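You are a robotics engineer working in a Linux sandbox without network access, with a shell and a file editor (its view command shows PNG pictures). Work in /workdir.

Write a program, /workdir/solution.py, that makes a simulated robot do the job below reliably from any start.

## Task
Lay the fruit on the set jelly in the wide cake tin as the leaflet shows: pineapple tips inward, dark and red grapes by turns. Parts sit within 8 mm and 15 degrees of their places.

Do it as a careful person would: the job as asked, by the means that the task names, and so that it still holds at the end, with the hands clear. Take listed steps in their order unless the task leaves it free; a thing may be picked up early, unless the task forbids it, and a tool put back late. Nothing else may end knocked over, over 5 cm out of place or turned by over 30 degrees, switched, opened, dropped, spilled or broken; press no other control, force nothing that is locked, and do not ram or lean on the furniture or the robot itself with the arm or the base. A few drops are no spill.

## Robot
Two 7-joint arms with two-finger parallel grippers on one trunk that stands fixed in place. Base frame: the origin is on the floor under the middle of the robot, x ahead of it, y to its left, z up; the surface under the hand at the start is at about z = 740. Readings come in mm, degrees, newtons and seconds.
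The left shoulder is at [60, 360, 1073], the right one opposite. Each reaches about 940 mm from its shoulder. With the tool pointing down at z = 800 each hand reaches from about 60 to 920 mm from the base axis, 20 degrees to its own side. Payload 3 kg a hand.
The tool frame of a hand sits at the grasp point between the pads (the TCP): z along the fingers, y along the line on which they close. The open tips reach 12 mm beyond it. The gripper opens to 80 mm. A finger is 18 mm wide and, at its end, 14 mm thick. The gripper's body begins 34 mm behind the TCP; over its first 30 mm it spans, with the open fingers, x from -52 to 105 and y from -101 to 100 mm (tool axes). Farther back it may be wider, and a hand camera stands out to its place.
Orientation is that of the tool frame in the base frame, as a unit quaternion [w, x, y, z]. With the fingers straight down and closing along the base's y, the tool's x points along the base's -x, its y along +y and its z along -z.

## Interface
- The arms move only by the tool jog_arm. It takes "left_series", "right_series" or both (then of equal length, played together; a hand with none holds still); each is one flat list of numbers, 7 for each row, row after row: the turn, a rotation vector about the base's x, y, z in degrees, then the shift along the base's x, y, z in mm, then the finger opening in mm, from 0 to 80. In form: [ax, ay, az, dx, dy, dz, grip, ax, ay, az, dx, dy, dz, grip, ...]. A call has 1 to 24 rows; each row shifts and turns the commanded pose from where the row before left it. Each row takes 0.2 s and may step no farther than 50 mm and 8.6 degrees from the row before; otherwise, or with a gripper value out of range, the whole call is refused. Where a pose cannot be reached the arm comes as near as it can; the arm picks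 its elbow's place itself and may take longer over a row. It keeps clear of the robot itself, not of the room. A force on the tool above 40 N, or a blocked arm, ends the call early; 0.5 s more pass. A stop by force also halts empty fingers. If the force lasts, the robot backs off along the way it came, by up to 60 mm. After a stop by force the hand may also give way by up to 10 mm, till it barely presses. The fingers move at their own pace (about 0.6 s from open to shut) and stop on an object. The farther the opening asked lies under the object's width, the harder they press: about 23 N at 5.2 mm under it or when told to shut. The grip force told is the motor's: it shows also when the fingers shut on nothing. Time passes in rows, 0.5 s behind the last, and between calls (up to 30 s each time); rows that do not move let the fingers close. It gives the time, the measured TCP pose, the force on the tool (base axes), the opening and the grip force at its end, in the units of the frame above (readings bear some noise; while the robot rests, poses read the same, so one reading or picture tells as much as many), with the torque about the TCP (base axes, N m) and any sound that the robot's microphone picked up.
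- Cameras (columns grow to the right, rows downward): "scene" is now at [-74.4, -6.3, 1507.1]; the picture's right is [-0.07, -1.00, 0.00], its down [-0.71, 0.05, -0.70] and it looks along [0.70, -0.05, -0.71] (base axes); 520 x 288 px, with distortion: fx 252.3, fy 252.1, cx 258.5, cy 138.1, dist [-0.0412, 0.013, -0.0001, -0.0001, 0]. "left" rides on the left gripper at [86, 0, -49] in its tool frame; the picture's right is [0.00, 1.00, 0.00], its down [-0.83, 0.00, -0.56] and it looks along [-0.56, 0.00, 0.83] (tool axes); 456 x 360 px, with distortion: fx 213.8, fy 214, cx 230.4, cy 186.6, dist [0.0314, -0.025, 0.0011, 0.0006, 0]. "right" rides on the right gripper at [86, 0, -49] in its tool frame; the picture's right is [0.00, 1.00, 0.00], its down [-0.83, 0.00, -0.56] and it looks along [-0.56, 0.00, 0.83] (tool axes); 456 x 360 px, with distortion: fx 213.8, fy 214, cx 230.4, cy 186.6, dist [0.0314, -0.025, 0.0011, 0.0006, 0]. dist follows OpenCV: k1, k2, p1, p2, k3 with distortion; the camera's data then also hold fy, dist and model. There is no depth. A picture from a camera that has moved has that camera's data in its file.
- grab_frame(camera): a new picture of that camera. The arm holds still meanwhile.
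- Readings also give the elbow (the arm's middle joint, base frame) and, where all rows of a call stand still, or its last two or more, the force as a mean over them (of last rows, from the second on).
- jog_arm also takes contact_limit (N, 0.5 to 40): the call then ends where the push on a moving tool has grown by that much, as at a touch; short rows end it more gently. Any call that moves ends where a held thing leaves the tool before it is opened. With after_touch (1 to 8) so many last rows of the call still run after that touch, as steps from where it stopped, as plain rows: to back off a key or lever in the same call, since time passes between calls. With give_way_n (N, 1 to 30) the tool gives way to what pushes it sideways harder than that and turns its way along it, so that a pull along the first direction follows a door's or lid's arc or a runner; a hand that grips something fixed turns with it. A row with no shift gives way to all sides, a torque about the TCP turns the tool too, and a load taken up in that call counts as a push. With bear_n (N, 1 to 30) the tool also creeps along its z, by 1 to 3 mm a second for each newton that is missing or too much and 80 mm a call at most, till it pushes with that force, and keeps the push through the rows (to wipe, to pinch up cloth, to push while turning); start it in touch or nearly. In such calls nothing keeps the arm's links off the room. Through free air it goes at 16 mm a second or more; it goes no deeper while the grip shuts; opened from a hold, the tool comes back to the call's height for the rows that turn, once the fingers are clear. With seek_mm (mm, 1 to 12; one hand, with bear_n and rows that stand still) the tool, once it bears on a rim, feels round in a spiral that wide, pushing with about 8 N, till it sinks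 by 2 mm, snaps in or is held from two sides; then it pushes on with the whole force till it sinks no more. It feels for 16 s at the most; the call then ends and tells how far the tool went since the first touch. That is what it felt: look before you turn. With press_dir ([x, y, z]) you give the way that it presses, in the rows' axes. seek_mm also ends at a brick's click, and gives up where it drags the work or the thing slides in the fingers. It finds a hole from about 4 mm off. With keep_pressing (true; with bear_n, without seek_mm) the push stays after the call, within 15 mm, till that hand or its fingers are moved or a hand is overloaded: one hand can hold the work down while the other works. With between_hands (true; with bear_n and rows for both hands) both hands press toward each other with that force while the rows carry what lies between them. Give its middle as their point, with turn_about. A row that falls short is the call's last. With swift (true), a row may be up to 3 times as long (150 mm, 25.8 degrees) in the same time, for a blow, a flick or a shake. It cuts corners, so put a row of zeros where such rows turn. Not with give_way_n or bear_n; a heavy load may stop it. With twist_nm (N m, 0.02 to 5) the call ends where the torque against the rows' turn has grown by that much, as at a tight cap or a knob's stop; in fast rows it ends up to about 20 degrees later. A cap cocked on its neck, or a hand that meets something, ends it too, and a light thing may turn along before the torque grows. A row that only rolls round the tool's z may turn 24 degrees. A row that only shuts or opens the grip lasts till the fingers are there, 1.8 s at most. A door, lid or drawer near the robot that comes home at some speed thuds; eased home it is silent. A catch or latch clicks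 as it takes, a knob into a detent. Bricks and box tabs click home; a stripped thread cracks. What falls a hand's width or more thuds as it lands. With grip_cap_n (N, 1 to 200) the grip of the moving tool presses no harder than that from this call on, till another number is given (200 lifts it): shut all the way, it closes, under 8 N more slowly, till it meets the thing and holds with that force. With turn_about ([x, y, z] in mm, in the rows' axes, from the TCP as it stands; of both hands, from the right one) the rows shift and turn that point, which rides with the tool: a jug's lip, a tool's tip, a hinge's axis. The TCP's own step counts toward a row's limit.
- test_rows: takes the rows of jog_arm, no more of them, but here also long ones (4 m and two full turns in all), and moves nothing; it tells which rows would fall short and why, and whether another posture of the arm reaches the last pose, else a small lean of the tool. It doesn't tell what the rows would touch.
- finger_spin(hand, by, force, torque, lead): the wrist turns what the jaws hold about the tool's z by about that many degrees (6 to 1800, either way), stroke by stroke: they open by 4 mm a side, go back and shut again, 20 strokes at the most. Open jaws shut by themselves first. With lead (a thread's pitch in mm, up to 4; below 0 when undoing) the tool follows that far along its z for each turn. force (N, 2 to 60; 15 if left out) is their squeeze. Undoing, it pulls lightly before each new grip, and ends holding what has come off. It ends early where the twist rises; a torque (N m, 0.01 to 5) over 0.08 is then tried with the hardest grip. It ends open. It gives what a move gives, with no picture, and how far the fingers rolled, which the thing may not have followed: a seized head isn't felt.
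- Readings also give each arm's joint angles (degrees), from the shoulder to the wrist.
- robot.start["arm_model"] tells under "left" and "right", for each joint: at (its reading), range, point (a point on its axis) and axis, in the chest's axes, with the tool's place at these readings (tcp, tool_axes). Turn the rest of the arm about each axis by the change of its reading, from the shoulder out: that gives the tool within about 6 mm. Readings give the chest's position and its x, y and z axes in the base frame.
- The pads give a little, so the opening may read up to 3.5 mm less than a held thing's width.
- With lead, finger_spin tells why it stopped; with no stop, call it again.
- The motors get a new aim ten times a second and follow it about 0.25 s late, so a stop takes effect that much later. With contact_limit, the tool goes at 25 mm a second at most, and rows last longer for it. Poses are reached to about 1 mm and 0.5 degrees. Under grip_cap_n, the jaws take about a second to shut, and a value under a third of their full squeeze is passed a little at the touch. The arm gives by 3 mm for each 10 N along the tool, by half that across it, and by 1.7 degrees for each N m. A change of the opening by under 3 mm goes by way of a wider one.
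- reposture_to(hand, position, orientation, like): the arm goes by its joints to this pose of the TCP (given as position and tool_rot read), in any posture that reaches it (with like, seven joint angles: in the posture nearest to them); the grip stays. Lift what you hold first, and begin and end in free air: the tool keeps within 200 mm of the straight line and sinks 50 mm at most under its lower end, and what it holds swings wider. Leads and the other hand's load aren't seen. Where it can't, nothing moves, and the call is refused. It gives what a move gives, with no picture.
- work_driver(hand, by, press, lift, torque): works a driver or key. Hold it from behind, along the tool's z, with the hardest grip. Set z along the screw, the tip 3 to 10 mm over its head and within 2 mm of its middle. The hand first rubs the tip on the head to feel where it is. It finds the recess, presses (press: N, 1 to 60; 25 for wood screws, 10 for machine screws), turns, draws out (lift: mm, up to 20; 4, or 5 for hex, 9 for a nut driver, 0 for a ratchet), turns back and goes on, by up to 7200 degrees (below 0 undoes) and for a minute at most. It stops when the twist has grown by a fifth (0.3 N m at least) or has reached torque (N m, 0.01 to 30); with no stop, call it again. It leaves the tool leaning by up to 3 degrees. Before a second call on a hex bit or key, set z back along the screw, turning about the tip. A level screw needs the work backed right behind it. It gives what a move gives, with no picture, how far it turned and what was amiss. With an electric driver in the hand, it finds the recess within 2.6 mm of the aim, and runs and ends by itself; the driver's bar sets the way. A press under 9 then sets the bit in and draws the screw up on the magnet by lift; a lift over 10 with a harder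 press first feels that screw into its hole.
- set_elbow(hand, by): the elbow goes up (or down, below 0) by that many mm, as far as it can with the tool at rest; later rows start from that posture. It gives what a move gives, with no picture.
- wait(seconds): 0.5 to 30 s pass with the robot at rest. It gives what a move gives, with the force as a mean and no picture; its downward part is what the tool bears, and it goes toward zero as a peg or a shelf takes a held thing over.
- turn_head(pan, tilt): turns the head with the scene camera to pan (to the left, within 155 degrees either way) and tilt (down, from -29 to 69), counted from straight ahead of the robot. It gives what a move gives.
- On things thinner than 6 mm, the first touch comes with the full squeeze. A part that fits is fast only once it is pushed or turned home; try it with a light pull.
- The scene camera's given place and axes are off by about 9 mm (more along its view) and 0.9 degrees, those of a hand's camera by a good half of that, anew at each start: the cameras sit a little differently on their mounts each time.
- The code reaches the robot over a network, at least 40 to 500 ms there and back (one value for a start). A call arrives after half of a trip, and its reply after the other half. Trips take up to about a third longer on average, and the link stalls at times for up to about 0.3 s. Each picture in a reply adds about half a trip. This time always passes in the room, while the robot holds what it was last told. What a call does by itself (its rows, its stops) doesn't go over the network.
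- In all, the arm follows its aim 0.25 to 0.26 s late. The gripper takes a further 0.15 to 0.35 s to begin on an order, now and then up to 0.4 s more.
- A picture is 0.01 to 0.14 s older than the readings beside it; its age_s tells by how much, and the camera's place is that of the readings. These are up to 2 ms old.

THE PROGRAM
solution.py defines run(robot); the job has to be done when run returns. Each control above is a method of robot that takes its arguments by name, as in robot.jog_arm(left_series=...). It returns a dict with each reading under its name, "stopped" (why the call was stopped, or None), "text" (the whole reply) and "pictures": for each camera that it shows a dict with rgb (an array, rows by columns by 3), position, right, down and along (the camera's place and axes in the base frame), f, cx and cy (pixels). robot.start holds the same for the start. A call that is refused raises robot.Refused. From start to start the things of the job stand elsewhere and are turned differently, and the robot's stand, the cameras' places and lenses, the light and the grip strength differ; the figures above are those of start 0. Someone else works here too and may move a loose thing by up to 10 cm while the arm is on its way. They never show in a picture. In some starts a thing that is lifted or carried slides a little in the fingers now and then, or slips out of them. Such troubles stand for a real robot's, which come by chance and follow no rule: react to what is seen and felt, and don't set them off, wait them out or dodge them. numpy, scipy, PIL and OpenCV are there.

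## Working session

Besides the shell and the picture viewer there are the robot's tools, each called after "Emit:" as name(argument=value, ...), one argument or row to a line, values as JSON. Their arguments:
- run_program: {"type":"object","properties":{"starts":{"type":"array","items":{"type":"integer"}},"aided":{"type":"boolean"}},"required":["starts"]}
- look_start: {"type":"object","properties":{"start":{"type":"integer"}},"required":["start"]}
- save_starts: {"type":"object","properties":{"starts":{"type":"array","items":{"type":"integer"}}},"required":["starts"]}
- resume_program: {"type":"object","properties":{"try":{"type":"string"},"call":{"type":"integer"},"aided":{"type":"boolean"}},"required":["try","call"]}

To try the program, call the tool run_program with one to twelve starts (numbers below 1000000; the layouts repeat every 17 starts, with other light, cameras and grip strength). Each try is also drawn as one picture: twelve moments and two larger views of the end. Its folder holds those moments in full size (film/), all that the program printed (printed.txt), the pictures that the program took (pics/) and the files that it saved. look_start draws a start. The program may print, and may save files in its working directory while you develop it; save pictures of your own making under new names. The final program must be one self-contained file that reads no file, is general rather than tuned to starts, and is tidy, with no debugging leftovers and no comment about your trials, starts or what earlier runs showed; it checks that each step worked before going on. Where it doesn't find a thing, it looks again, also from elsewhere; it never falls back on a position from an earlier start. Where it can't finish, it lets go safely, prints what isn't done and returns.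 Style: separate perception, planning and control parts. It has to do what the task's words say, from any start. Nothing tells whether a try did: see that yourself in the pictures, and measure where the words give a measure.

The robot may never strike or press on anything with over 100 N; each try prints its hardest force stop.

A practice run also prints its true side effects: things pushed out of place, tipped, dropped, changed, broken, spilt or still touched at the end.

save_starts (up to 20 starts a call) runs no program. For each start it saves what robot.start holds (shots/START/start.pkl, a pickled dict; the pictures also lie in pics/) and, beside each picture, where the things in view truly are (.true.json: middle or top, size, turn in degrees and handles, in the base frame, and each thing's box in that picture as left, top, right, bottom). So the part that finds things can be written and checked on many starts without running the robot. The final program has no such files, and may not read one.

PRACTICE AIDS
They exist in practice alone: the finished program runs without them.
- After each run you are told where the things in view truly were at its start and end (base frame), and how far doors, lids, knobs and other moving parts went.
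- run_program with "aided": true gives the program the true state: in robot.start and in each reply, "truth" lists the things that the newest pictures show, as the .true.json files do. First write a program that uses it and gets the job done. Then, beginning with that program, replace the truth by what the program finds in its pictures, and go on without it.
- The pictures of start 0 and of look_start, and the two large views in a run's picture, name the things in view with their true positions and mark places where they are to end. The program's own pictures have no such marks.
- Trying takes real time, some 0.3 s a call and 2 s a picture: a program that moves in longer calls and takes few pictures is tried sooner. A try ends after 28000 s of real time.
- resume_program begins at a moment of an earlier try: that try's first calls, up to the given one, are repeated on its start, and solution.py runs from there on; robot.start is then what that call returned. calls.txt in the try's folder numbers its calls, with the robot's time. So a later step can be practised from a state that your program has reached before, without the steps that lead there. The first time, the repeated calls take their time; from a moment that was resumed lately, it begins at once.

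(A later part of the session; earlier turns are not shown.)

```bash
cd /workdir && ls && wc -l src/* && cat build.sh && cat src/a_const.py && cat src/c_plan.py
```

```text
__pycache__
bench.py
build.sh
check.py
col.py
crops.py
data.py
ed.py
exp.sh
exp_common.py
exp_lib.py
geo.py
handv.py
handv2.py
keep
leafm.py
mont.py
pics
runs
rv.py
shots
show.py
slips.py
solution.py
src
start0
t_c21.py
t_cal.py
t_dark.py
t_edge.py
t_edge2.py
t_far.py
t_held.py
t_leaf.py
t_live.py
t_low.py
t_plan.py
t_prof.py
t_show.py
t_slide.py
t_stress.py
t_stress2.py
t_survey.py
t_tin.py
t_top.py
t_tray.py
t_tray2.py
t_view.py
t_wire.py
t_wire2.py
tape.py
tlib.py
tmp
  229 src/a_const.py
  660 src/b_percept.py
  505 src/c_plan.py
  123 src/d_ctrl.py
  361 src/e_job.py
  117 src/z_debug.py
 1995 total
#!/bin/sh
cd /workdir; cat src/[a-e]_*.py > solution.py
if [ "$1" = debug ]; then cat src/z_debug.py >> solution.py; fi
python3 -m py_compile solution.py
"""Lay the fruit on the set jelly in the cake tin, as the leaflet shows.

The file has four parts: perception (pictures to places), planning (reach,
clearance, grips and routes), control (arm moves) and the job that ties them
together.  Lengths are in mm and angles in degrees, in the robot's base frame.
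"""
import heapq
from contextlib import suppress
from dataclasses import dataclass, field, replace
from functools import cached_property, lru_cache, partial
from itertools import chain, count, islice, product

import cv2
import numpy as np
from scipy.optimize import least_squares
from scipy.spatial.transform import Rotation

# =============================================================================
# The things of the job
# =============================================================================

X_AXIS, Y_AXIS, Z_AXIS = np.eye(3)


def turn(axis, degrees):
    """The matrix that turns about an axis."""
    return cv2.Rodrigues(np.radians(degrees) * np.asarray(axis, float))[0]


def heading(degrees):
    """The level unit vector (or vectors) with that bearing from the x axis."""
    angle = np.radians(degrees)
    return np.stack([np.cos(angle), np.sin(angle)], axis=-1)


def bearing(vector):
    return np.degrees(np.arctan2(vector[..., 1], vector[..., 0]))


def wrap(degrees):
    return (degrees + 180.0) % 360.0 - 180.0


def apart(first, second):
    """The level distance between two points."""
    return float(np.linalg.norm(np.asarray(first)[:2] - np.asarray(second)[:2]))


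def lathe(profile):
    """Points on a round body, given as (height, radius) pairs."""
    ring = heading(np.arange(0, 360, 15))
    return np.vstack([np.c_[ring * radius, np.full(len(ring), z)] for z, radius in profile])


def prism(outline, height):
    return np.array([(x, y, z) for z in (0.0, height) for x, y in outline])


@dataclass(frozen=True, eq=False)
class Kind:
    """A kind of fruit: a convex body that stands on z = 0, centred on its z axis.
    A slice is the same either way up."""
    name: str
    colour: str
    points: np.ndarray
    is_round: bool = True
    is_slice: bool = False

    @property
    def height(self):
        return self.points[:, 2].max()

    @property
    def radius(self):
        return np.linalg.norm(self.points[:, :2], axis=1).max()


# A wedge has its tip towards its own -x.
WEDGE_OUTLINE = np.array([(-19, -4.8), (15.5, -14.5), (18.1, -7.5), (19, 0),
                          (18.1, 7.5), (15.5, 14.5), (-19, 4.8)])
GRAPE_PROFILE = [(0, 10.2), (3, 10.4), (6, 10.3), (9, 9.7), (12, 8.1), (14.5, 5.2), (16, 1.5)]
STRAWBERRY = Kind("strawberry", "red", lathe([(0, 14.0), (4, 16.4), (9, 17.6), (14, 17.3), (20, 15.8),
                                              (26, 13.2), (32, 9.3), (36, 5.5), (38, 2.5)]))
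PINEAPPLE = Kind("pineapple wedge", "yellow", prism(WEDGE_OUTLINE, 15.0), is_round=False, is_slice=True)
KIWI = Kind("kiwi round", "green", lathe([(0, 20.7), (12, 20.7)]), is_slice=True)
DARK_GRAPE = Kind("dark grape half", "dark", lathe(GRAPE_PROFILE))
RED_GRAPE = Kind("red grape half", "red", lathe(GRAPE_PROFILE))

# The leaflet's steps in their order: the fruit, its distance from the tin's
# middle, and its bearings counted from the right of the view "from above".
LEAFLET_STEPS = [
    (STRAWBERRY, 0.0, (0,)),
    (PINEAPPLE, 75.0, (30, 90, 150, 210, 270, 330)),
    (KIWI, 72.0, (0, 60, 120, 180, 240, 300)),
    (DARK_GRAPE, 72.0, (0, 120, 240)),
    (RED_GRAPE, 72.0, (60, 180, 300)),
]
KINDS = [kind for kind, _, _ in LEAFLET_STEPS]
NEEDED = {kind: len(bearings) for kind, _, bearings in LEAFLET_STEPS}
GRAPES = (DARK_GRAPE, RED_GRAPE)          # they lie on the kiwi rounds
ALLOWED_SHIFT, ALLOWED_TURN = 8.0, 15.0

NOMINAL_TABLE = 740.0
TIN_OUTER, TIN_INNER, TIN_HEIGHT = 117.5, 114.5, 38.0
JELLY_RADIUS, JELLY_HEIGHT = 111.0, 16.0
TRAY_HALF = np.array([140.0, 115.0])
TRAY_CORNER, TRAY_RIM_WIDTH, TRAY_HEIGHT, TRAY_FLOOR = 20.0, 7.0, 11.0, 4.0
LEAFLET_HALF = np.array([96.5, 210.0])    # it stands like a tent and faces its own -x
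LEAFLET_HEIGHT, LEAFLET_RIDGE = 265.0, 47.0

FINGER_TIP, FINGER_HALF_WIDTH, PAD_THICKNESS, FULL_OPENING = 12.5, 9.0, 14.5, 80.0


@dataclass(eq=False)
class Fruit:
    """A piece of fruit: the middle of its body and its axes, with how well the pictures bore
    them out, how many pixels they had to the mm, and whether they were from several sides."""
    kind: Kind
    middle: np.ndarray
    axes: np.ndarray = field(default_factory=lambda: np.eye(3))
    support: float = 0.0
    sharpness: float = 0.0
    is_studied: bool = False

    @property
    def yaw(self):
        return float(bearing(self.axes[:, 0]))

    @property
    def tilt(self):
        return float(np.degrees(np.arccos(np.clip(self.axes[2, 2], -1, 1))))

    @property
    def points(self):
        return (self.kind.points - Z_AXIS * self.kind.height / 2) @ self.axes.T + self.middle

    @property
    def foot(self):
        return self.points[:, 2].min()

    @property
    def top(self):
        return self.points[:, 2].max()


@dataclass
class Footing:
    """Where the tin, a tray or the leaflet stands, and how well the pictures bore that out."""
    middle: np.ndarray
    yaw: float = 0.0
    support: float = 0.0

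    def local(self, points):
        return (np.asarray(points)[..., :2] - self.middle) @ turn(Z_AXIS, self.yaw)[:2, :2]


@dataclass
class Layout:
    """Where everything is on the table."""
    table: float = NOMINAL_TABLE
    tin: Footing = None
    leaflet: Footing = None
    trays: list = field(default_factory=list)
    fruit: list = field(default_factory=list)
    pattern_angle: float = -90.0          # the leaflet's right is the robot's right
    work_area: np.ndarray = None          # the outline round all that lay on the table at first

    def mark_work_area(self):
        things = [thing.middle[:2] for thing in (self.tin, *self.trays, *self.fruit)]
        self.work_area = cv2.convexHull(np.array(things + [self.tin.middle - (TIN_OUTER + 60, 0)], np.float32))

    def beyond_work_area(self, point):
        return -cv2.pointPolygonTest(self.work_area, (float(point[0]), float(point[1])), True)

    def in_tin(self, point):
        return self.tin is not None and apart(point, self.tin.middle) < JELLY_RADIUS

    def floor_at(self, point, kind=None):
        """The height on which a fruit of this kind would lie there."""
        if kind in GRAPES:
            for kiwi in self.fruit:
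                if kiwi.kind is KIWI and apart(kiwi.middle, point) < KIWI.radius - 3:
                    return kiwi.top
        if self.in_tin(point):
            return self.table + JELLY_HEIGHT
        on_tray = any((np.abs(tray.local(point)) < TRAY_HALF - 2).all() for tray in self.trays)
        return self.table + TRAY_FLOOR * on_tray

    def lies_flat(self, fruit):
        return bool(fruit.tilt < 1 and abs(fruit.foot - self.floor_at(fruit.middle, fruit.kind)) < TRAY_FLOOR + 1)

    def lacks(self, kind):
        return sum(fruit.kind is kind for fruit in self.fruit) < NEEDED[kind]

    def besides(self, fruit):
        return [other for other in self.fruit if other is not fruit]

    def distance(self, points, fruit=()):
        """How far points are from the tin's wall, the trays' rims, the leaflet and these fruit.

        Heights are known better than places, so room overhead counts threefold; the leaflet
        is given a wide berth, so room beside it counts half.
        """
        level, height = points[..., :2], points[..., 2] - self.table
        gaps = [np.full(height.shape, 500.0)]
        if self.tin is not None:
            radius = np.linalg.norm(level - self.tin.middle, axis=-1)
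            inner = np.interp(height, (JELLY_HEIGHT, TIN_HEIGHT), (JELLY_RADIUS, TIN_INNER))
            gaps.append(np.maximum(np.maximum(inner - radius, radius - TIN_OUTER), 3 * (height - TIN_HEIGHT)))
        for tray in self.trays:
            beyond = np.abs(tray.local(points)) - TRAY_HALF + TRAY_CORNER
            edge = np.linalg.norm(np.maximum(beyond, 0), axis=-1) + np.minimum(beyond.max(axis=-1), 0) - TRAY_CORNER
            gaps.append(np.maximum(np.maximum(edge, -edge - TRAY_RIM_WIDTH), 3 * (height - TRAY_HEIGHT)))
        if self.leaflet is not None:
            deep, wide = np.moveaxis(self.leaflet.local(points), -1, 0)
            faces = [(LEAFLET_HEIGHT * (along - LEAFLET_HALF[0]) + run * height) / np.hypot(run, LEAFLET_HEIGHT)
                     for along, run in ((-deep, LEAFLET_HALF[0] + LEAFLET_RIDGE), (deep, LEAFLET_HALF[0] - LEAFLET_RIDGE))]
            gaps.append(np.maximum.reduce([*faces, np.abs(wide) - LEAFLET_HALF[1], height - LEAFLET_HEIGHT]) / 2)
        nearest = np.minimum.reduce(gaps)
        directions = heading(np.arange(0, 360, 15)).T
        for piece in fruit:
            body = piece.points
            over = 3 * (points[..., 2] - body[:, 2].max())
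            low = over < nearest
            aside = (level[low] @ directions - (body[:, :2] @ directions).max(axis=0)).max(axis=-1)
            nearest[low] = np.minimum(nearest[low], np.maximum(aside, over[low]))
        return nearest


# =============================================================================
# Planning
# =============================================================================

SIDES = ("left", "right")
SHOULDERS = {"left": np.array([60.0, 360.0, 1073.0]), "right": np.array([60.0, -360.0, 1073.0])}
UPPER_ARM, FOREARM, FOREARM_KINK = 326.6, 392.8, 12.1
WRIST_BACK, WRIST_ASIDE = 207.0, 88.0     # the wrist's middle, from the TCP
LONGEST_SPAN, LEAST_BEND = 715.0, -28.0   # shoulder to wrist; forearm to tool
ROLL_MIDDLE, ROLL_PLAY = {"left": -45.0, "right": 45.0}, 160.0
EASY_REACH = 750.0                        # an upright hand gets this far from its shoulder with ease
POINTING_DOWN = np.diag([-1.0, 1.0, -1.0])
CAMERA_PLACE, CAMERA_AIM = np.array([86.0, 0.0, -49.0]), np.array([-0.56, 0.0, 0.828])    # in the tool frame

CARRY_HEIGHT = 90.0                       # of the TCP over the table
LEANS, BANKS = (0, 10, -12, 20, 30, 38, 45, 51), (0, -7, 7, -14, 14)
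STEEPEST_LAYING = 30                      # the largest lean with which a piece is laid on the cake
TIP_GAPS = (2.0, 5.0, 8.5)                # fingertips over what the fruit lies on
ASKEW_LEANS, ASKEW_GAPS = (-28, -14, 0, 15, 30, 42, 50), (2.0, 5.0, 8.5, 12.0, 16.0)
GRIP_SPARES, RELEASE_SPARES = (16.0, 11.0, 7.0, 4.0), (12.0, 8.0, 4.0)
AMPLE_ROOM, AMPLE_SLACK = 7.0, 20.0
STOPOVER_COST = 3.0
NEAT, PASSABLE = 0.45, 0.75               # shares of the allowed shift and turn


@dataclass(frozen=True, eq=False)
class Pose:
    """A pose of a hand.  At yaw 0 its camera is on the robot's side; a lean lifts the camera
    and a bank lifts one finger.  The yaw is not wrapped: it tells how the wrist has rolled."""
    position: np.ndarray
    yaw: float = 0.0
    lean: float = 0.0
    bank: float = 0.0

    @property
    def angles(self):
        return np.array([self.yaw, self.lean, self.bank], float)

    @cached_property
    def axes(self):
        return turn(Z_AXIS, self.yaw) @ turn(Y_AXIS, self.lean) @ POINTING_DOWN @ turn(X_AXIS, self.bank)

    def at_height(self, z):
        return replace(self, position=np.r_[self.position[:2], z])

    def toward(self, other, share):
        return Pose(self.position + share * (other.position - self.position),
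                    *(self.angles + share * (other.angles - self.angles)))

    def steps_to(self, other, millimetres, degrees):
        """How many steps of that size lead to the other pose, at the most."""
        yaw, lean, bank = np.abs(other.angles - self.angles)
        return max(np.linalg.norm(other.position - self.position) / millimetres, np.hypot(yaw + bank, lean) / degrees)

    def to_tool(self, fruit):
        return replace(fruit, middle=(fruit.middle - self.position) @ self.axes, axes=self.axes.T @ fruit.axes)

    def to_base(self, held):
        return replace(held, middle=self.axes @ held.middle + self.position, axes=self.axes @ held.axes)


def slant(up):
    """The lean and bank of a hand in whose frame this vector points up."""
    return float(np.degrees(np.arcsin(np.clip(up[0], -1, 1)))), float(np.degrees(np.arctan2(-up[1], -up[2])))


@dataclass(eq=False)
class Place:
    """Where a piece is to lie.  At a stopover it only waits for a better grip or the other hand."""
    kind: Kind
    foot: np.ndarray
    yaw: float
    is_stopover: bool = False
    cost: float = 0.0

    def misfit(self, fruit):
        """How far a piece is from lying here, as a share of what the task allows."""
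        turned = 0.0 if self.kind.is_round else abs(wrap(fruit.yaw - self.yaw))
        return max(apart(fruit.middle, self.foot) / ALLOWED_SHIFT, max(turned, fruit.tilt) / ALLOWED_TURN,
                   abs(fruit.foot - self.foot[2]) / ALLOWED_SHIFT)


@dataclass(eq=False)
class Grip:
    """How a hand takes a piece, and how the piece then sits in the tool frame."""
    side: str
    fruit: Fruit
    pose: Pose
    opening: float
    held: Fruit
    for_stopover: bool

    def resembles(self, other):
        return (np.linalg.norm(self.pose.position - other.pose.position) < 6
                and abs(self.pose.axes[:, 1] @ other.pose.axes[:, 1]) > np.cos(np.radians(12))
                and abs(self.pose.lean - other.pose.lean) < 12)


@dataclass(eq=False)
class Release:
    """How a hand leaves a piece on a place."""
    place: Place
    pose: Pose
    opening: float


# ---- The pattern ----------------------------------------------------------------

def leaflet_places(layout, kind):
    _, radius, bearings = LEAFLET_STEPS[KINDS.index(kind)]
    height = layout.table + JELLY_HEIGHT + KIWI.height * (kind in GRAPES)
    yaws = [angle + layout.pattern_angle for angle in bearings]
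    return [Place(kind, np.r_[layout.tin.middle + radius * heading(yaw), height], yaw) for yaw in yaws]


def sort_out(layout, kind):
    """The places of a kind that are still open, and the pieces that are left for them."""
    spare, open_places = [fruit for fruit in layout.fruit if fruit.kind is kind], []
    for place in leaflet_places(layout, kind):
        best = min(spare, key=place.misfit, default=None)
        if best is not None and place.misfit(best) <= PASSABLE:
< truncated lines 417-524 >
... in fruit if apart(piece.middle, poses[0].position) < 140]).min())


def shortfall(value, ample):
    return max(0.0, 1 - value / ample) ** 2


def width_in_grip(held):
    return round(float(np.ptp(held.points[:, 1])))


def cheapest_first(entries):
    """A lazy best-first search.  An entry is a cost with a result, or with a function that
    gives further entries, none of them cheaper."""
    order = count()
    heap = [(cost, next(order), item) for cost, item in entries]
    heapq.heapify(heap)
    while heap:
        _, _, item = heapq.heappop(heap)
        if callable(item):
            for cost, further in item():
                heapq.heappush(heap, (cost, next(order), further))
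        else:
            yield item


# ---- Grips and releases -----------------------------------------------------------

def grip_styles(for_stopover, askew):
    """The slants and heights at which a hand may take a piece, with their costs."""
    if askew:
        for lean, gap in product(ASKEW_LEANS, ASKEW_GAPS):
            yield abs(lean) / 60 + (gap - ASKEW_GAPS[0]) / 8, (lean, 0, gap)
        return
    for lean, bank, gap in product(LEANS, BANKS if for_stopover else (0,), TIP_GAPS):
        if (for_stopover or lean <= STEEPEST_LAYING) and (gap == TIP_GAPS[0] or not bank):
            yield abs(lean) / 15 + abs(bank) / 5 + (gap - TIP_GAPS[0]) / 2.5, (lean, bank, gap)


def grip_yaws(fruit, for_stopover):
    """The yaws at which a hand may take a piece, with their costs.  A wedge is best taken across."""
    if fruit.kind.is_round or fruit.tilt > 45:
        return [(0.0, yaw) for yaw in range(0, 360, 5 if for_stopover else 10)]
    return [(0.5 * (45 < offset % 180 < 135) + (abs((offset + 45) % 90 - 45) / 25) ** 2, fruit.yaw + offset)
            for offset in range(0, 360, 5 if for_stopover else 90)]


def levelling(up):
    """The lean and bank with which a hand holds a piece most nearly upright, and the tilt that is left.

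    The piece's upward axis is given in the tool frame.
    """
    lean, bank = slant(up)
    if not (min(ASKEW_LEANS) < lean < max(LEANS) + 1 and abs(bank) < max(BANKS) + 1):
        lean, bank = float(np.clip(np.degrees(np.arctan2(up[0], -up[2])), min(ASKEW_LEANS), max(ASKEW_LEANS))), 0.0
    return lean, bank, float(np.degrees(np.arccos(np.clip(Pose(np.zeros(3), 0.0, lean, bank).axes[2] @ up, -1, 1))))


def grip_search(layout, side, hand_yaw, fruit, for_stopover, least_room, base_cost):
    """Entries for cheapest_first that lead to the grips of one hand on one piece."""
    others, askew = layout.besides(fruit), not layout.lies_flat(fruit)
    body, foot = fruit.points - fruit.middle, fruit.foot

    def poses_in_style(cost, lean, bank, gap):
        for yaw_cost, yaw in grip_yaws(fruit, for_stopover):
            axes = Pose(fruit.middle, yaw, lean, bank).axes
            closing, slope = np.r_[axes[:2, 1] / np.linalg.norm(axes[:2, 1]), 0], abs(axes[2, 1])
            across, level = body @ axes[:, 1], body @ closing
            width, middle = round(np.ptp(across)), fruit.middle + closing * (across.max() + across.min()) / 2
            flank_top = fruit.middle[2] + min(body[way * level > (way * level).max() - 2.6, 2].max() for way in (-1, 1))
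            if askew:
                yaw_cost += (levelling(fruit.axes[:, 2] @ axes)[2] + 60 * abs(fruit.axes[:, 2] @ closing)) / 20
            # Fingers that are open wide can stand off centre: one of them then sweeps the piece in.
            wide = [(opening, way) for opening, way in product((60, 80), (-1, 1))
                    if for_stopover and not askew and opening > width + 14]
            for opening, way in [(width + 10, 0), *wide]:
                tips = foot + gap + (opening / 2 + PAD_THICKNESS) * slope
                if tips + width / 2 * slope > flank_top - 2.5:
                    continue
                sweep = way * ((opening - width) / 2 - 3.5) * closing
                height = tips + FINGER_HALF_WIDTH * abs(axes[2, 0]) - FINGER_TIP * axes[2, 2]
                pose = rolled(side, np.r_[(middle + sweep)[:2], height], yaw, lean, bank)
                slack = arm_slack(side, pose)
                if slack > 0:
                    total = (cost + yaw_cost + np.linalg.norm(sweep) / 20 + 4 * shortfall(slack, AMPLE_SLACK)
                             + abs(pose.yaw - hand_yaw) / 400)
                    openings = [opening] if way else width + np.array(GRIP_SPARES)
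                    yield total, partial(with_room, total, pose, width, openings, sweep)

    def with_room(cost, pose, width, openings, sweep):
        if sweep.any() and min(layout.distance(fruit.points + share * sweep, others).min() for share in (0.5, 1)) < 2:
            return
        best_space, best_opening = -np.inf, None
        for opening in openings:
            if (opening - width) / 2 > best_space:
                space = min(room(layout, [pose], hand_points(width, opening), others), (opening - width) / 2)
                best_space, best_opening = max((best_space, best_opening), (space, opening), key=lambda pair: pair[0])
        lowest = (HAND_BODY @ pose.axes[2]).min() + pose.position[2]
        if best_space >= least_room and lowest > max(layout.table + TRAY_FLOOR, layout.floor_at(fruit.middle) + 2):
            held = pose.to_tool(fruit)
            closing = pose.axes[:, 1] * (1, 1, 0) @ pose.axes
            held.middle -= closing * (held.points[:, 1].max() + held.points[:, 1].min()) / 2
            yield cost + 6 * shortfall(best_space, AMPLE_ROOM), Grip(side, fruit, pose, best_opening, held, for_stopover)

    return [(base_cost + cost, partial(poses_in_style, base_cost + cost, *style))
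            for cost, style in grip_styles(for_stopover, askew)]


def release_pose(side, held, place, yaw, lean, bank):
    """The pose with these angles in which a held piece, or failing that the hand, comes down to a place."""
    at_origin, width = Pose(np.zeros(3), yaw, lean, bank), width_in_grip(held)
    hanging = at_origin.to_base(held)
    lowest = min(hanging.foot, (hand_points(width, width) @ at_origin.axes[2]).min() - 1)
    return rolled(side, place.foot - np.r_[hanging.middle[:2], lowest], yaw, lean, bank)


def releases(layout, side, hand_yaw, held, places, others, least_room):
    """The ways in which a hand can leave a held piece on one of the places, the best first."""
    width = width_in_grip(held)
    level_lean, bank, _ = levelling(held.axes[:, 2])

    def poses_on(cost, place, lean):
        fitting_yaw = place.yaw - (0.0 if held.kind.is_round else Pose(np.zeros(3), 0.0, lean, bank).to_base(held).yaw)
        for offset in range(-180, 180, 10) if held.kind.is_round or place.is_stopover else (0,):
            pose = release_pose(side, held, place, fitting_yaw + offset, lean, bank)
            slack = arm_slack(side, pose)
            if slack > 0:
                total = (cost + 2 * shortfall(slack, AMPLE_SLACK) + abs(pose.yaw - hand_yaw) / 400
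                         + (not held.kind.is_round) * abs(offset) / 200)
                yield total, partial(with_room, total, place, pose)

    def with_room(cost, place, pose):
        piece = held.points + TIP_GAPS[0] * pose.axes[2]
        space, spare = max((min(room(layout, [pose], np.vstack([hand_points(width, width + spare), piece]), others),
                                spare / 2 + 2), spare) for spare in RELEASE_SPARES)
        if space >= least_room:
            yield cost + 3 * shortfall(space, AMPLE_ROOM), Release(place, pose, width + spare)

    # At a stopover a piece may come down on its edge, so the hand can lean less than it should.
    return cheapest_first([(cost, partial(poses_on, cost, place, level_lean - less))
                           for place in places
                           for less in ((0, 10, 20) if place.is_stopover and level_lean > 25 else (0,))
                           for cost in [place.cost + less / 10]])


def serving_sides(place):
    """The hands that reach a place best."""
    reaches = {side: apart(place.foot, SHOULDERS[side]) for side in SIDES}
    return [side for side in SIDES if reaches[side] <= max(EASY_REACH, min(reaches.values()))]


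def stopovers(layout, side, fruit, final_place):
    """Free spots where one hand can put a piece down on its way to a place in the tin."""
    servers = serving_sides(final_place)
    spots = grid(layout.tin.middle, (330, 600), 30.0)
    others, places = layout.besides(fruit), []
    for spot, space in zip(spots, layout.distance(np.c_[spots, np.full(len(spots), layout.table)], others)):
        reaches = {hand: apart(spot, SHOULDERS[hand]) for hand in SIDES}
        if space > 40 and reaches[side] < EASY_REACH and not layout.in_tin(spot) and layout.beyond_work_area(spot) < 10:
            too_far = max(0.0, min(reaches[server] for server in servers) - EASY_REACH)
            cost = apart(spot, fruit.middle) / 400 + max(0.0, 70 - space) / 30 + 3 * (too_far > 0) + too_far / 100
            places.append(Place(fruit.kind, np.r_[spot, layout.floor_at(spot)], final_place.yaw, True, cost))
    chosen = []
    for place in sorted(places, key=lambda place: place.cost):
        if len(chosen) < 6 and all(apart(place.foot, other.foot) > 70 for other in chosen):
            chosen.append(place)
    return chosen


# ---- Routes and viewpoints --------------------------------------------------------

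def hover(layout, pose):
    return pose.at_height(layout.table + CARRY_HEIGHT)


def route(layout, side, start, goal):
    """Poses that lead from one pose over the fruit to another, clear of the leaflet; None if none do."""
    points = hand_points(FULL_OPENING, FULL_OPENING)
    least_room = min(AMPLE_ROOM, room(layout, [start, goal], points) - 0.5)
    least_slack = min(0.0, arm_slack(side, start) - 1.0)

    def is_clear(first, last):
        poses = [first.toward(last, share) for share in np.linspace(0, 1, int(first.steps_to(last, 12.0, 6.0)) + 2)]
        return all(arm_slack(side, pose) >= least_slack for pose in poses) and room(layout, poses, points) >= least_room

    def ways_out(pose):
        """Poses drawn back toward the robot and more upright, from which the hand may turn."""
        yield 0.0, pose
        ahead = azimuth(side, pose.position)
        upright_yaw = np.clip(pose.yaw, *(ahead + ROLL_MIDDLE[side] + np.array([-140, 140])))
        for by, direction, share in product((70, 140, 220), (0, -30, 30), (0.0, 1.0)):
            upright = Pose(pose.position - np.r_[by * heading(ahead + direction), 0.0], upright_yaw)
            drawn_back = replace(pose.toward(upright, share * by / 220), position=upright.position)
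            if (share == 0 or pose.lean > 5) and is_clear(pose, drawn_back):
                yield by, drawn_back

    if is_clear(start, goal):
        return [goal]
    for (_, out), (_, back) in sorted(product(ways_out(start), ways_out(goal)), key=lambda way: way[0][0] + way[1][0]):
        if is_clear(out, back):
            return [out, back, goal]
    return None


def viewpoints(layout, side, hand_yaw, point, distance, taken):
    """Poses whose camera is aimed at a point from another side than the views taken, the best first."""
    earlier = [(point - view.position) / np.linalg.norm(point - view.position) for view in taken]
    options = []
    for yaw, lean, farther in product(range(0, 360, 20), (0, -20, 25, 50), (0, 50, 130)):
        axes = Pose(point, yaw, lean).axes
        pose = rolled(side, point - axes @ (CAMERA_PLACE + (distance + farther) * CAMERA_AIM), yaw, lean)
        if pose.position[2] >= layout.table + CARRY_HEIGHT and arm_slack(side, pose) > 5:
            sameness = sum(shortfall(np.degrees(np.arccos(min(1.0, line @ axes @ CAMERA_AIM))), 60.0) for line in earlier)
            off_middle = abs(pose.yaw - azimuth(side, point) - ROLL_MIDDLE[side])
            options.append((farther / 60 + abs(lean) / 30 + abs(pose.yaw - hand_yaw) / 400 + 10 * sameness
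                            + 0.5 * (not taken and off_middle < 80), pose))
    return (pose for _, pose in sorted(options, key=lambda option: option[0]) if room(layout, [pose], HAND_BODY) > 8)


def calibration_poses(layout, side, fruit):
    """Close looks from several sides and slants at a spot with much fruit round it, far from the leaflet."""
    def looks(spot):
        ahead = azimuth(side, spot.middle)
        poses = []
        for yaw, lean, back, height in ((-90, 0, 0, 110), (0, -20, 45, 120), (0, 25, -50, 100),
                                        (90, 0, 0, 110), (4 * ROLL_MIDDLE[side], 0, 0, 110)):
            position = np.r_[spot.middle[:2] - back * heading(ahead + yaw), layout.table + height]
            poses.append(Pose(position, ahead + yaw, lean))
        return sorted(poses, key=lambda pose: pose.yaw * ROLL_MIDDLE[side])

    def merit(spot):
        company = sum(np.exp(-(apart(spot.middle, other.middle) / 150) ** 2) for other in fruit)
        return spot.middle[0] < layout.tin.middle[0] + 80, company

    for spot in sorted(fruit, key=merit, reverse=True):
        poses = looks(spot)
        if min(arm_slack(side, pose) for pose in poses) > 5 and room(layout, poses, HAND_BODY) > 25:
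            yield poses


# ---- Choosing a move --------------------------------------------------------------

def moves(layout, hands, pieces, places, ways, least_room):
    """Grips on one of the pieces, the best first, each with its best releases.

    The hands are given as side: (yaw, cost).  The ways tell whether a grip is to lay the
    piece on one of the places (False), to bring it to a stopover (True), or either.
    """
    entries = [entry for (side, (yaw, cost)), fruit, for_stopover in product(hands.items(), pieces, ways)
               if not is_pinned(layout, fruit) and (for_stopover or layout.lies_flat(fruit))
               for entry in grip_search(layout, side, yaw, fruit, for_stopover, least_room, cost + STOPOVER_COST * for_stopover)]
    dead_ends = set()
    for grip in cheapest_first(entries):
        seat = grip.held.axes[:, 2] if grip.fruit.kind.is_round else grip.held.axes.ravel()
        hold = (grip.side, grip.for_stopover, grip.fruit.kind, *np.round([*seat * 20, *grip.held.middle]))
        if hold in dead_ends:
            continue
        targets = stopovers(layout, grip.side, grip.fruit, places[0]) if grip.for_stopover else places
        options = list(islice(releases(layout, grip.side, grip.pose.yaw, grip.held, targets,
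                                       layout.besides(grip.fruit), least_room), 3))
        if options:
            yield grip, options
        else:
            dead_ends.add(hold)


def visit(layout, side, start, stops):
    """The poses by which a hand comes down from above to each of the stops in turn, or None."""
    poses = [start]
    for stop in stops:
        way = route(layout, side, poses[-1], hover(layout, stop))
        if way is None:
            return None
        poses += [*way, stop, way[-1]]
    return poses[1:-1]
```

```bash
cd /workdir && cat src/d_ctrl.py && cat src/z_debug.py
```

```text
# =============================================================================
# Control
# =============================================================================

MOST_ROWS, ROW_LENGTH, ROW_TURN = 24, 44.0, 8.0
GRIP_FORCE, TOUCH_FORCE = 5.0, 1.5


class Interrupted(Exception):
    """A move did not go as planned; the scene has to be looked at again."""


class Arm:
    """One arm with its hand and camera.  Every move starts from the pose last measured."""

    def __init__(self, robot, side):
        self.robot, self.side, self.camera = robot, side, Camera()
        self.opening = FULL_OPENING
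        self.load = None      # the piece in the fingers, in the tool frame
        self._read(robot.start)

    def _read(self, reply):
        w, x, y, z = reply[f"{self.side}_tool_rot"]
        self.axes = Rotation.from_quat([x, y, z, w]).as_matrix()
        self.width, self.joints = reply[f"{self.side}_gripper_width"], reply[f"{self.side}_joint angles"]
        self.pose = rolled(self.side, reply[f"{self.side}_position"], bearing(-self.axes[:, 0]), *slant(self.axes[2]))

    def _series(self, poses):
        position, axes, series = self.pose.position, self.axes, []
        for pose in poses:
            turning = Rotation.from_matrix(pose.axes @ axes.T).as_rotvec(degrees=True)
            series += [*turning, *(pose.position - position), self.opening]
            position, axes = pose.position, pose.axes
        return [round(float(number), 3) for number in series]

    def _jog(self, series, **options):
        """Run rows; returns why they were stopped, or None."""
        for first in range(0, len(series), 7 * MOST_ROWS):
            width = self.width
            reply = self.robot.jog_arm(**{f"{self.side}_series": series[first:first + 7 * MOST_ROWS]}, **options)
            self._read(reply)
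            if self.load and self.width < width - 3:    # the fingers are closing: see where they stop
                self._read(self.robot.wait(seconds=4))
            if self.load and (self.width < 0.5 * width_in_grip(self.load) or "left the tool" in str(reply["stopped"])):
                name, self.load = self.load.kind.name, None
                raise Interrupted(f"the {name} has slipped out")
            if reply["stopped"]:
                return reply["stopped"]
        return None

    def can_follow(self, poses):
        """Whether the arm itself finds all of these poses in reach, one after the other."""
        legs = []
        for first, last in zip([self.pose, *poses], poses):
            parts = int(first.steps_to(last, 2000.0, 100.0)) + 1
            legs += [first.toward(last, (index + 1) / parts) for index in range(parts)]
        try:
            reply = self.robot.test_rows(**{f"{self.side}_series": self._series(legs[:MOST_ROWS])})
        except self.robot.Refused:
            return False
        return "fall short" not in reply["text"]

    def follow(self, poses, opening=None):
        """Go through the poses in free air, easing into and out of the motion."""
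        self.opening = self.opening if opening is None else opening
        corners = [self.pose, *poses]
        lengths = [first.steps_to(last, ROW_LENGTH, ROW_TURN) + 1e-6 for first, last in zip(corners, poses)]
        stations = np.r_[0, np.cumsum(lengths)]
        row_count = int(stations[-1] + 2.9)
        speeds = [min(1.0, 0.4 * (row + 1), 0.3 * (row_count - row)) for row in range(row_count)]
        rows = []
        for station in np.cumsum(speeds) / sum(speeds) * stations[-1]:
            leg = min(np.searchsorted(stations, station) - 1, len(poses) - 1)
            rows.append(corners[leg].toward(corners[leg + 1], (station - stations[leg]) / lengths[leg]))
        stopped = self._jog(self._series(rows))
        if stopped or self.pose.steps_to(poses[-1], 12.0, 5.0) > 1:
            raise Interrupted(stopped or f"the {self.side} hand fell short")

    def settle(self, pose):
        """Go to a pose close by, unless the hand is all but there."""
        for _ in range(2):
            if self.pose.steps_to(pose, 2.5, 2.0) > 1:
                self.follow([pose])

    def lower(self, pose, creep, beyond=0.0):
        """Line up over a pose and go down to it and beyond, creeping over the last part.

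        Returns whether something was touched on the way.
        """
        top, end = self.pose.position[2], pose.position[2] - beyond
        creep_from = np.clip(pose.position[2] + creep, end, top - 2)
        heights = np.r_[top - 1, np.linspace(top - 1, creep_from, int((top - creep_from) / ROW_LENGTH) + 2)[1:],
                        np.linspace(creep_from, end, int((creep_from - end) / 1.5) + 2)[1:]]
        return self._jog(self._series([pose.at_height(z) for z in heights]), contact_limit=TOUCH_FORCE) is not None

    def rise(self, z):
        if self.pose.position[2] < z - 2:
            self.follow([self.pose.at_height(z)])

    def set_opening(self, opening):
        """Open the fingers, or with 0 shut them softly on what is between them."""
        self.load, self.opening = None, float(np.clip(opening, 0.0, FULL_OPENING))
        self._jog(([0.0] * 6 + [self.opening]) * 4, grip_cap_n=GRIP_FORCE)

    @property
    def shoulder_twist(self):
        """How far the upper arm has rolled; it grows as the hand passes close to the shoulder."""
        return abs(self.joints[2])

    def unwind(self):
        """Bring the joints, in free air, back to their plainest posture for the present pose."""
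        ahead = azimuth(self.side, self.pose.position)
        plain = [-ahead, -40.0, 0.0, 165.0, 0.0, 55.0, self.pose.yaw - ahead]
        orientation = np.roll(Rotation.from_matrix(self.axes).as_quat(), 1)
        with suppress(self.robot.Refused):
            self._read(self.robot.reposture_to(hand=self.side, position=self.pose.position.tolist(),
                                               orientation=orientation.tolist(), like=plain))

    def look(self):
        picture = self.robot.grab_frame(camera=self.side)["pictures"][self.side]
        return View(picture, self.camera, self.pose.position, self.axes, self.width, self.load)




# ---------------------------------------------------------------- debug harness
import pickle as _pickle, time as _time, traceback as _traceback
_LOG = []
_TAPE = []
_NOW = [0.0]
def log(*a):
    _LOG.append(f"[{len(_TAPE):4d} {_NOW[0]:7.1f}] " + " ".join(str(x) for x in a))
def _f(x):
    if isinstance(x, Fruit): return f"{x.kind.name.split()[0]}{np.round(x.middle,1).tolist()} yaw {x.yaw:.0f} tilt {x.tilt:.0f} s{x.support:.2f}"
    if isinstance(x, Pose): return f"P{np.round(x.position,1).tolist()} y{x.yaw:.0f} l{x.lean:.0f} b{x.bank:.0f}"
    if isinstance(x, Grip): return f"Grip({x.side} {_f(x.fruit)} {_f(x.pose)} open {x.opening} stop {x.for_stopover})"
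    if isinstance(x, Release): return f"Release({_f(x.place)} {_f(x.pose)} open {x.opening})"
    if isinstance(x, Place): return f"Place({np.round(x.foot,1).tolist()} {x.yaw:.0f}{' stopover' if x.is_stopover else ''})"
    if isinstance(x, Footing): return f"Footing({np.round(x.middle,1).tolist()} {x.yaw:.1f} s{x.support:.2f})"
    if isinstance(x, Arm): return x.side
    if isinstance(x, (View, Layout)): return type(x).__name__
    if isinstance(x, Kind): return x.name
    if isinstance(x, (list, tuple)): return "[" + ", ".join(_f(y) for y in x[:3]) + (f" ..{len(x)}" if len(x) > 3 else "") + "]"
    if isinstance(x, (float, np.floating)): return f"{x:.2f}"
    if isinstance(x, np.ndarray): return str(np.round(x, 1).tolist())
    return str(x)[:80]
_LIMIT = 1700
def _slim(r):
    r = dict(r)
    if r.get("pictures"): r["pictures"] = {k: {a: b for a, b in p.items() if a != "rgb"} for k, p in r["pictures"].items()}
    return r
class _Taped:
    def __init__(self, robot):
        self._r = robot; self.start = robot.start; self.Refused = robot.Refused
    def __getattr__(self, name):
        def call(**kw):
            try:
                r = getattr(self._r, name)(**kw)
            except self._r.Refused as e:
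                _TAPE.append((name, kw, str(e))); log("REFUSED", name, str(e)[:200]); raise
            _TAPE.append((name, kw, _slim(r)))
            if _NOW[0] > _LIMIT: raise TimeoutError("debug limit")
            _NOW[0] = r.get("time", _NOW[0])
            if name == "jog_arm":
                side = "left" if "left_series" in kw else "right"
                if _VERBOSE or r["stopped"]:
                    log("   jog", side, len(kw[side + "_series"]) // 7, np.round(r[side + "_position"], 1).tolist(), "w", r[side + "_gripper_width"], "F", r[side + "_force"], "STOP " + str(r["stopped"])[:110].replace("the force on the tool changed by as much as was asked", "touch").split("; the comm")[0] if r["stopped"] else "")
            if name == "grab_frame" and r.get("truth") and _JOB:
                _compare(r["truth"])
            if name == "test_rows" and "fall short" in r["text"]:
                log("   test_rows:", r["text"][:200].replace("\n", " "))
            return r
        return call
_JOB = []
_SEEN = {}
def _compare(truth):
    for t in truth:
        key = (t["name"], tuple(t["centre"]), t["yaw"], t["tilt"])
        if key not in _SEEN:
            _SEEN[key] = 1
            if len(_TAPE) > 60: log("   TRUTH", *key)
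_init = Job.__init__
def _init2(self, robot):
    _init(self, robot); _JOB.append(self)
Job.__init__ = _init2
_VERBOSE = True
def _trace(owner, name, args=True):
    fn = getattr(owner, name) if owner else globals()[name]
    def wrapped(*a, **k):
        if args: log(">", name, *[_f(x) for x in a[1 if owner else 0:]])
        try: r = fn(*a, **k)
        except (Interrupted, CannotFinish) as e:
            log("!", name, e); raise
        if r is not None: log("<", name, _f(r))
        return r
    if owner: setattr(owner, name, wrapped)
    else: globals()[name] = wrapped
for _n in "survey calibrate study find_tin inspect_tin search move_one approach take deliver set_down put_aside withdraw".split(): _trace(Job, _n)
_trace(Job, "choose_move", False)
_confirm = confirm
def confirm(view, layout, fruit):
    before = _f(fruit); r = _confirm(view, layout, fruit)
    if len(_TAPE) > 75: log("   confirm", r, before, "->", _f(fruit))
    return r
_hm = has_moved
def has_moved(*a):
    r = _hm(*a)
    if r: log("   has_moved")
    return r
_review = review
def review(layout, views, centre, radius):
    t = _time.process_time(); _review(layout, views, centre, radius)
    log("REVIEW", len(views), _f(centre), "tin", _f(layout.tin), "cpu %.1f" % (_time.process_time() - t))
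    for f in layout.fruit:
        if apart(f.middle, centre) < radius + 10: log("     ", _f(f))
_dl = Job.deliver
def _dl2(self, release, was_askew):
    piece = _dl(self, release, was_askew)
    log("LAID", _f(piece), "want", _f(release.place), "misfit %.2f" % release.place.misfit(piece)); return piece
Job.deliver = _dl2
_run = run
def run(robot):
    taped = _Taped(robot)
    t0 = _time.process_time()
    if "truth" in robot.start and type(robot).__name__ != "Replay":
        robot.turn_head(pan=150, tilt=-20); robot.grab_frame(camera="scene")
    try:
        _run(taped)
    except TimeoutError:
        print("debug limit")
    except Exception:
        log(_traceback.format_exc()); print(_traceback.format_exc()[-900:])
    finally:
        L = _JOB[0].layout
        log("END table", _f(L.table), "tin", _f(L.tin), "pattern", _f(L.pattern_angle))
        for f in L.fruit: log("END", _f(f))
        print(f"calls {len(_TAPE)} time {_NOW[0]:.0f} cpu {_time.process_time() - t0:.0f}")
        if type(robot).__name__ != "Replay":
            open("log.txt", "w").write("\n".join(_LOG) + "\n")
            _pickle.dump((_slim(robot.start), _TAPE), open("tape.pkl", "wb"))
```

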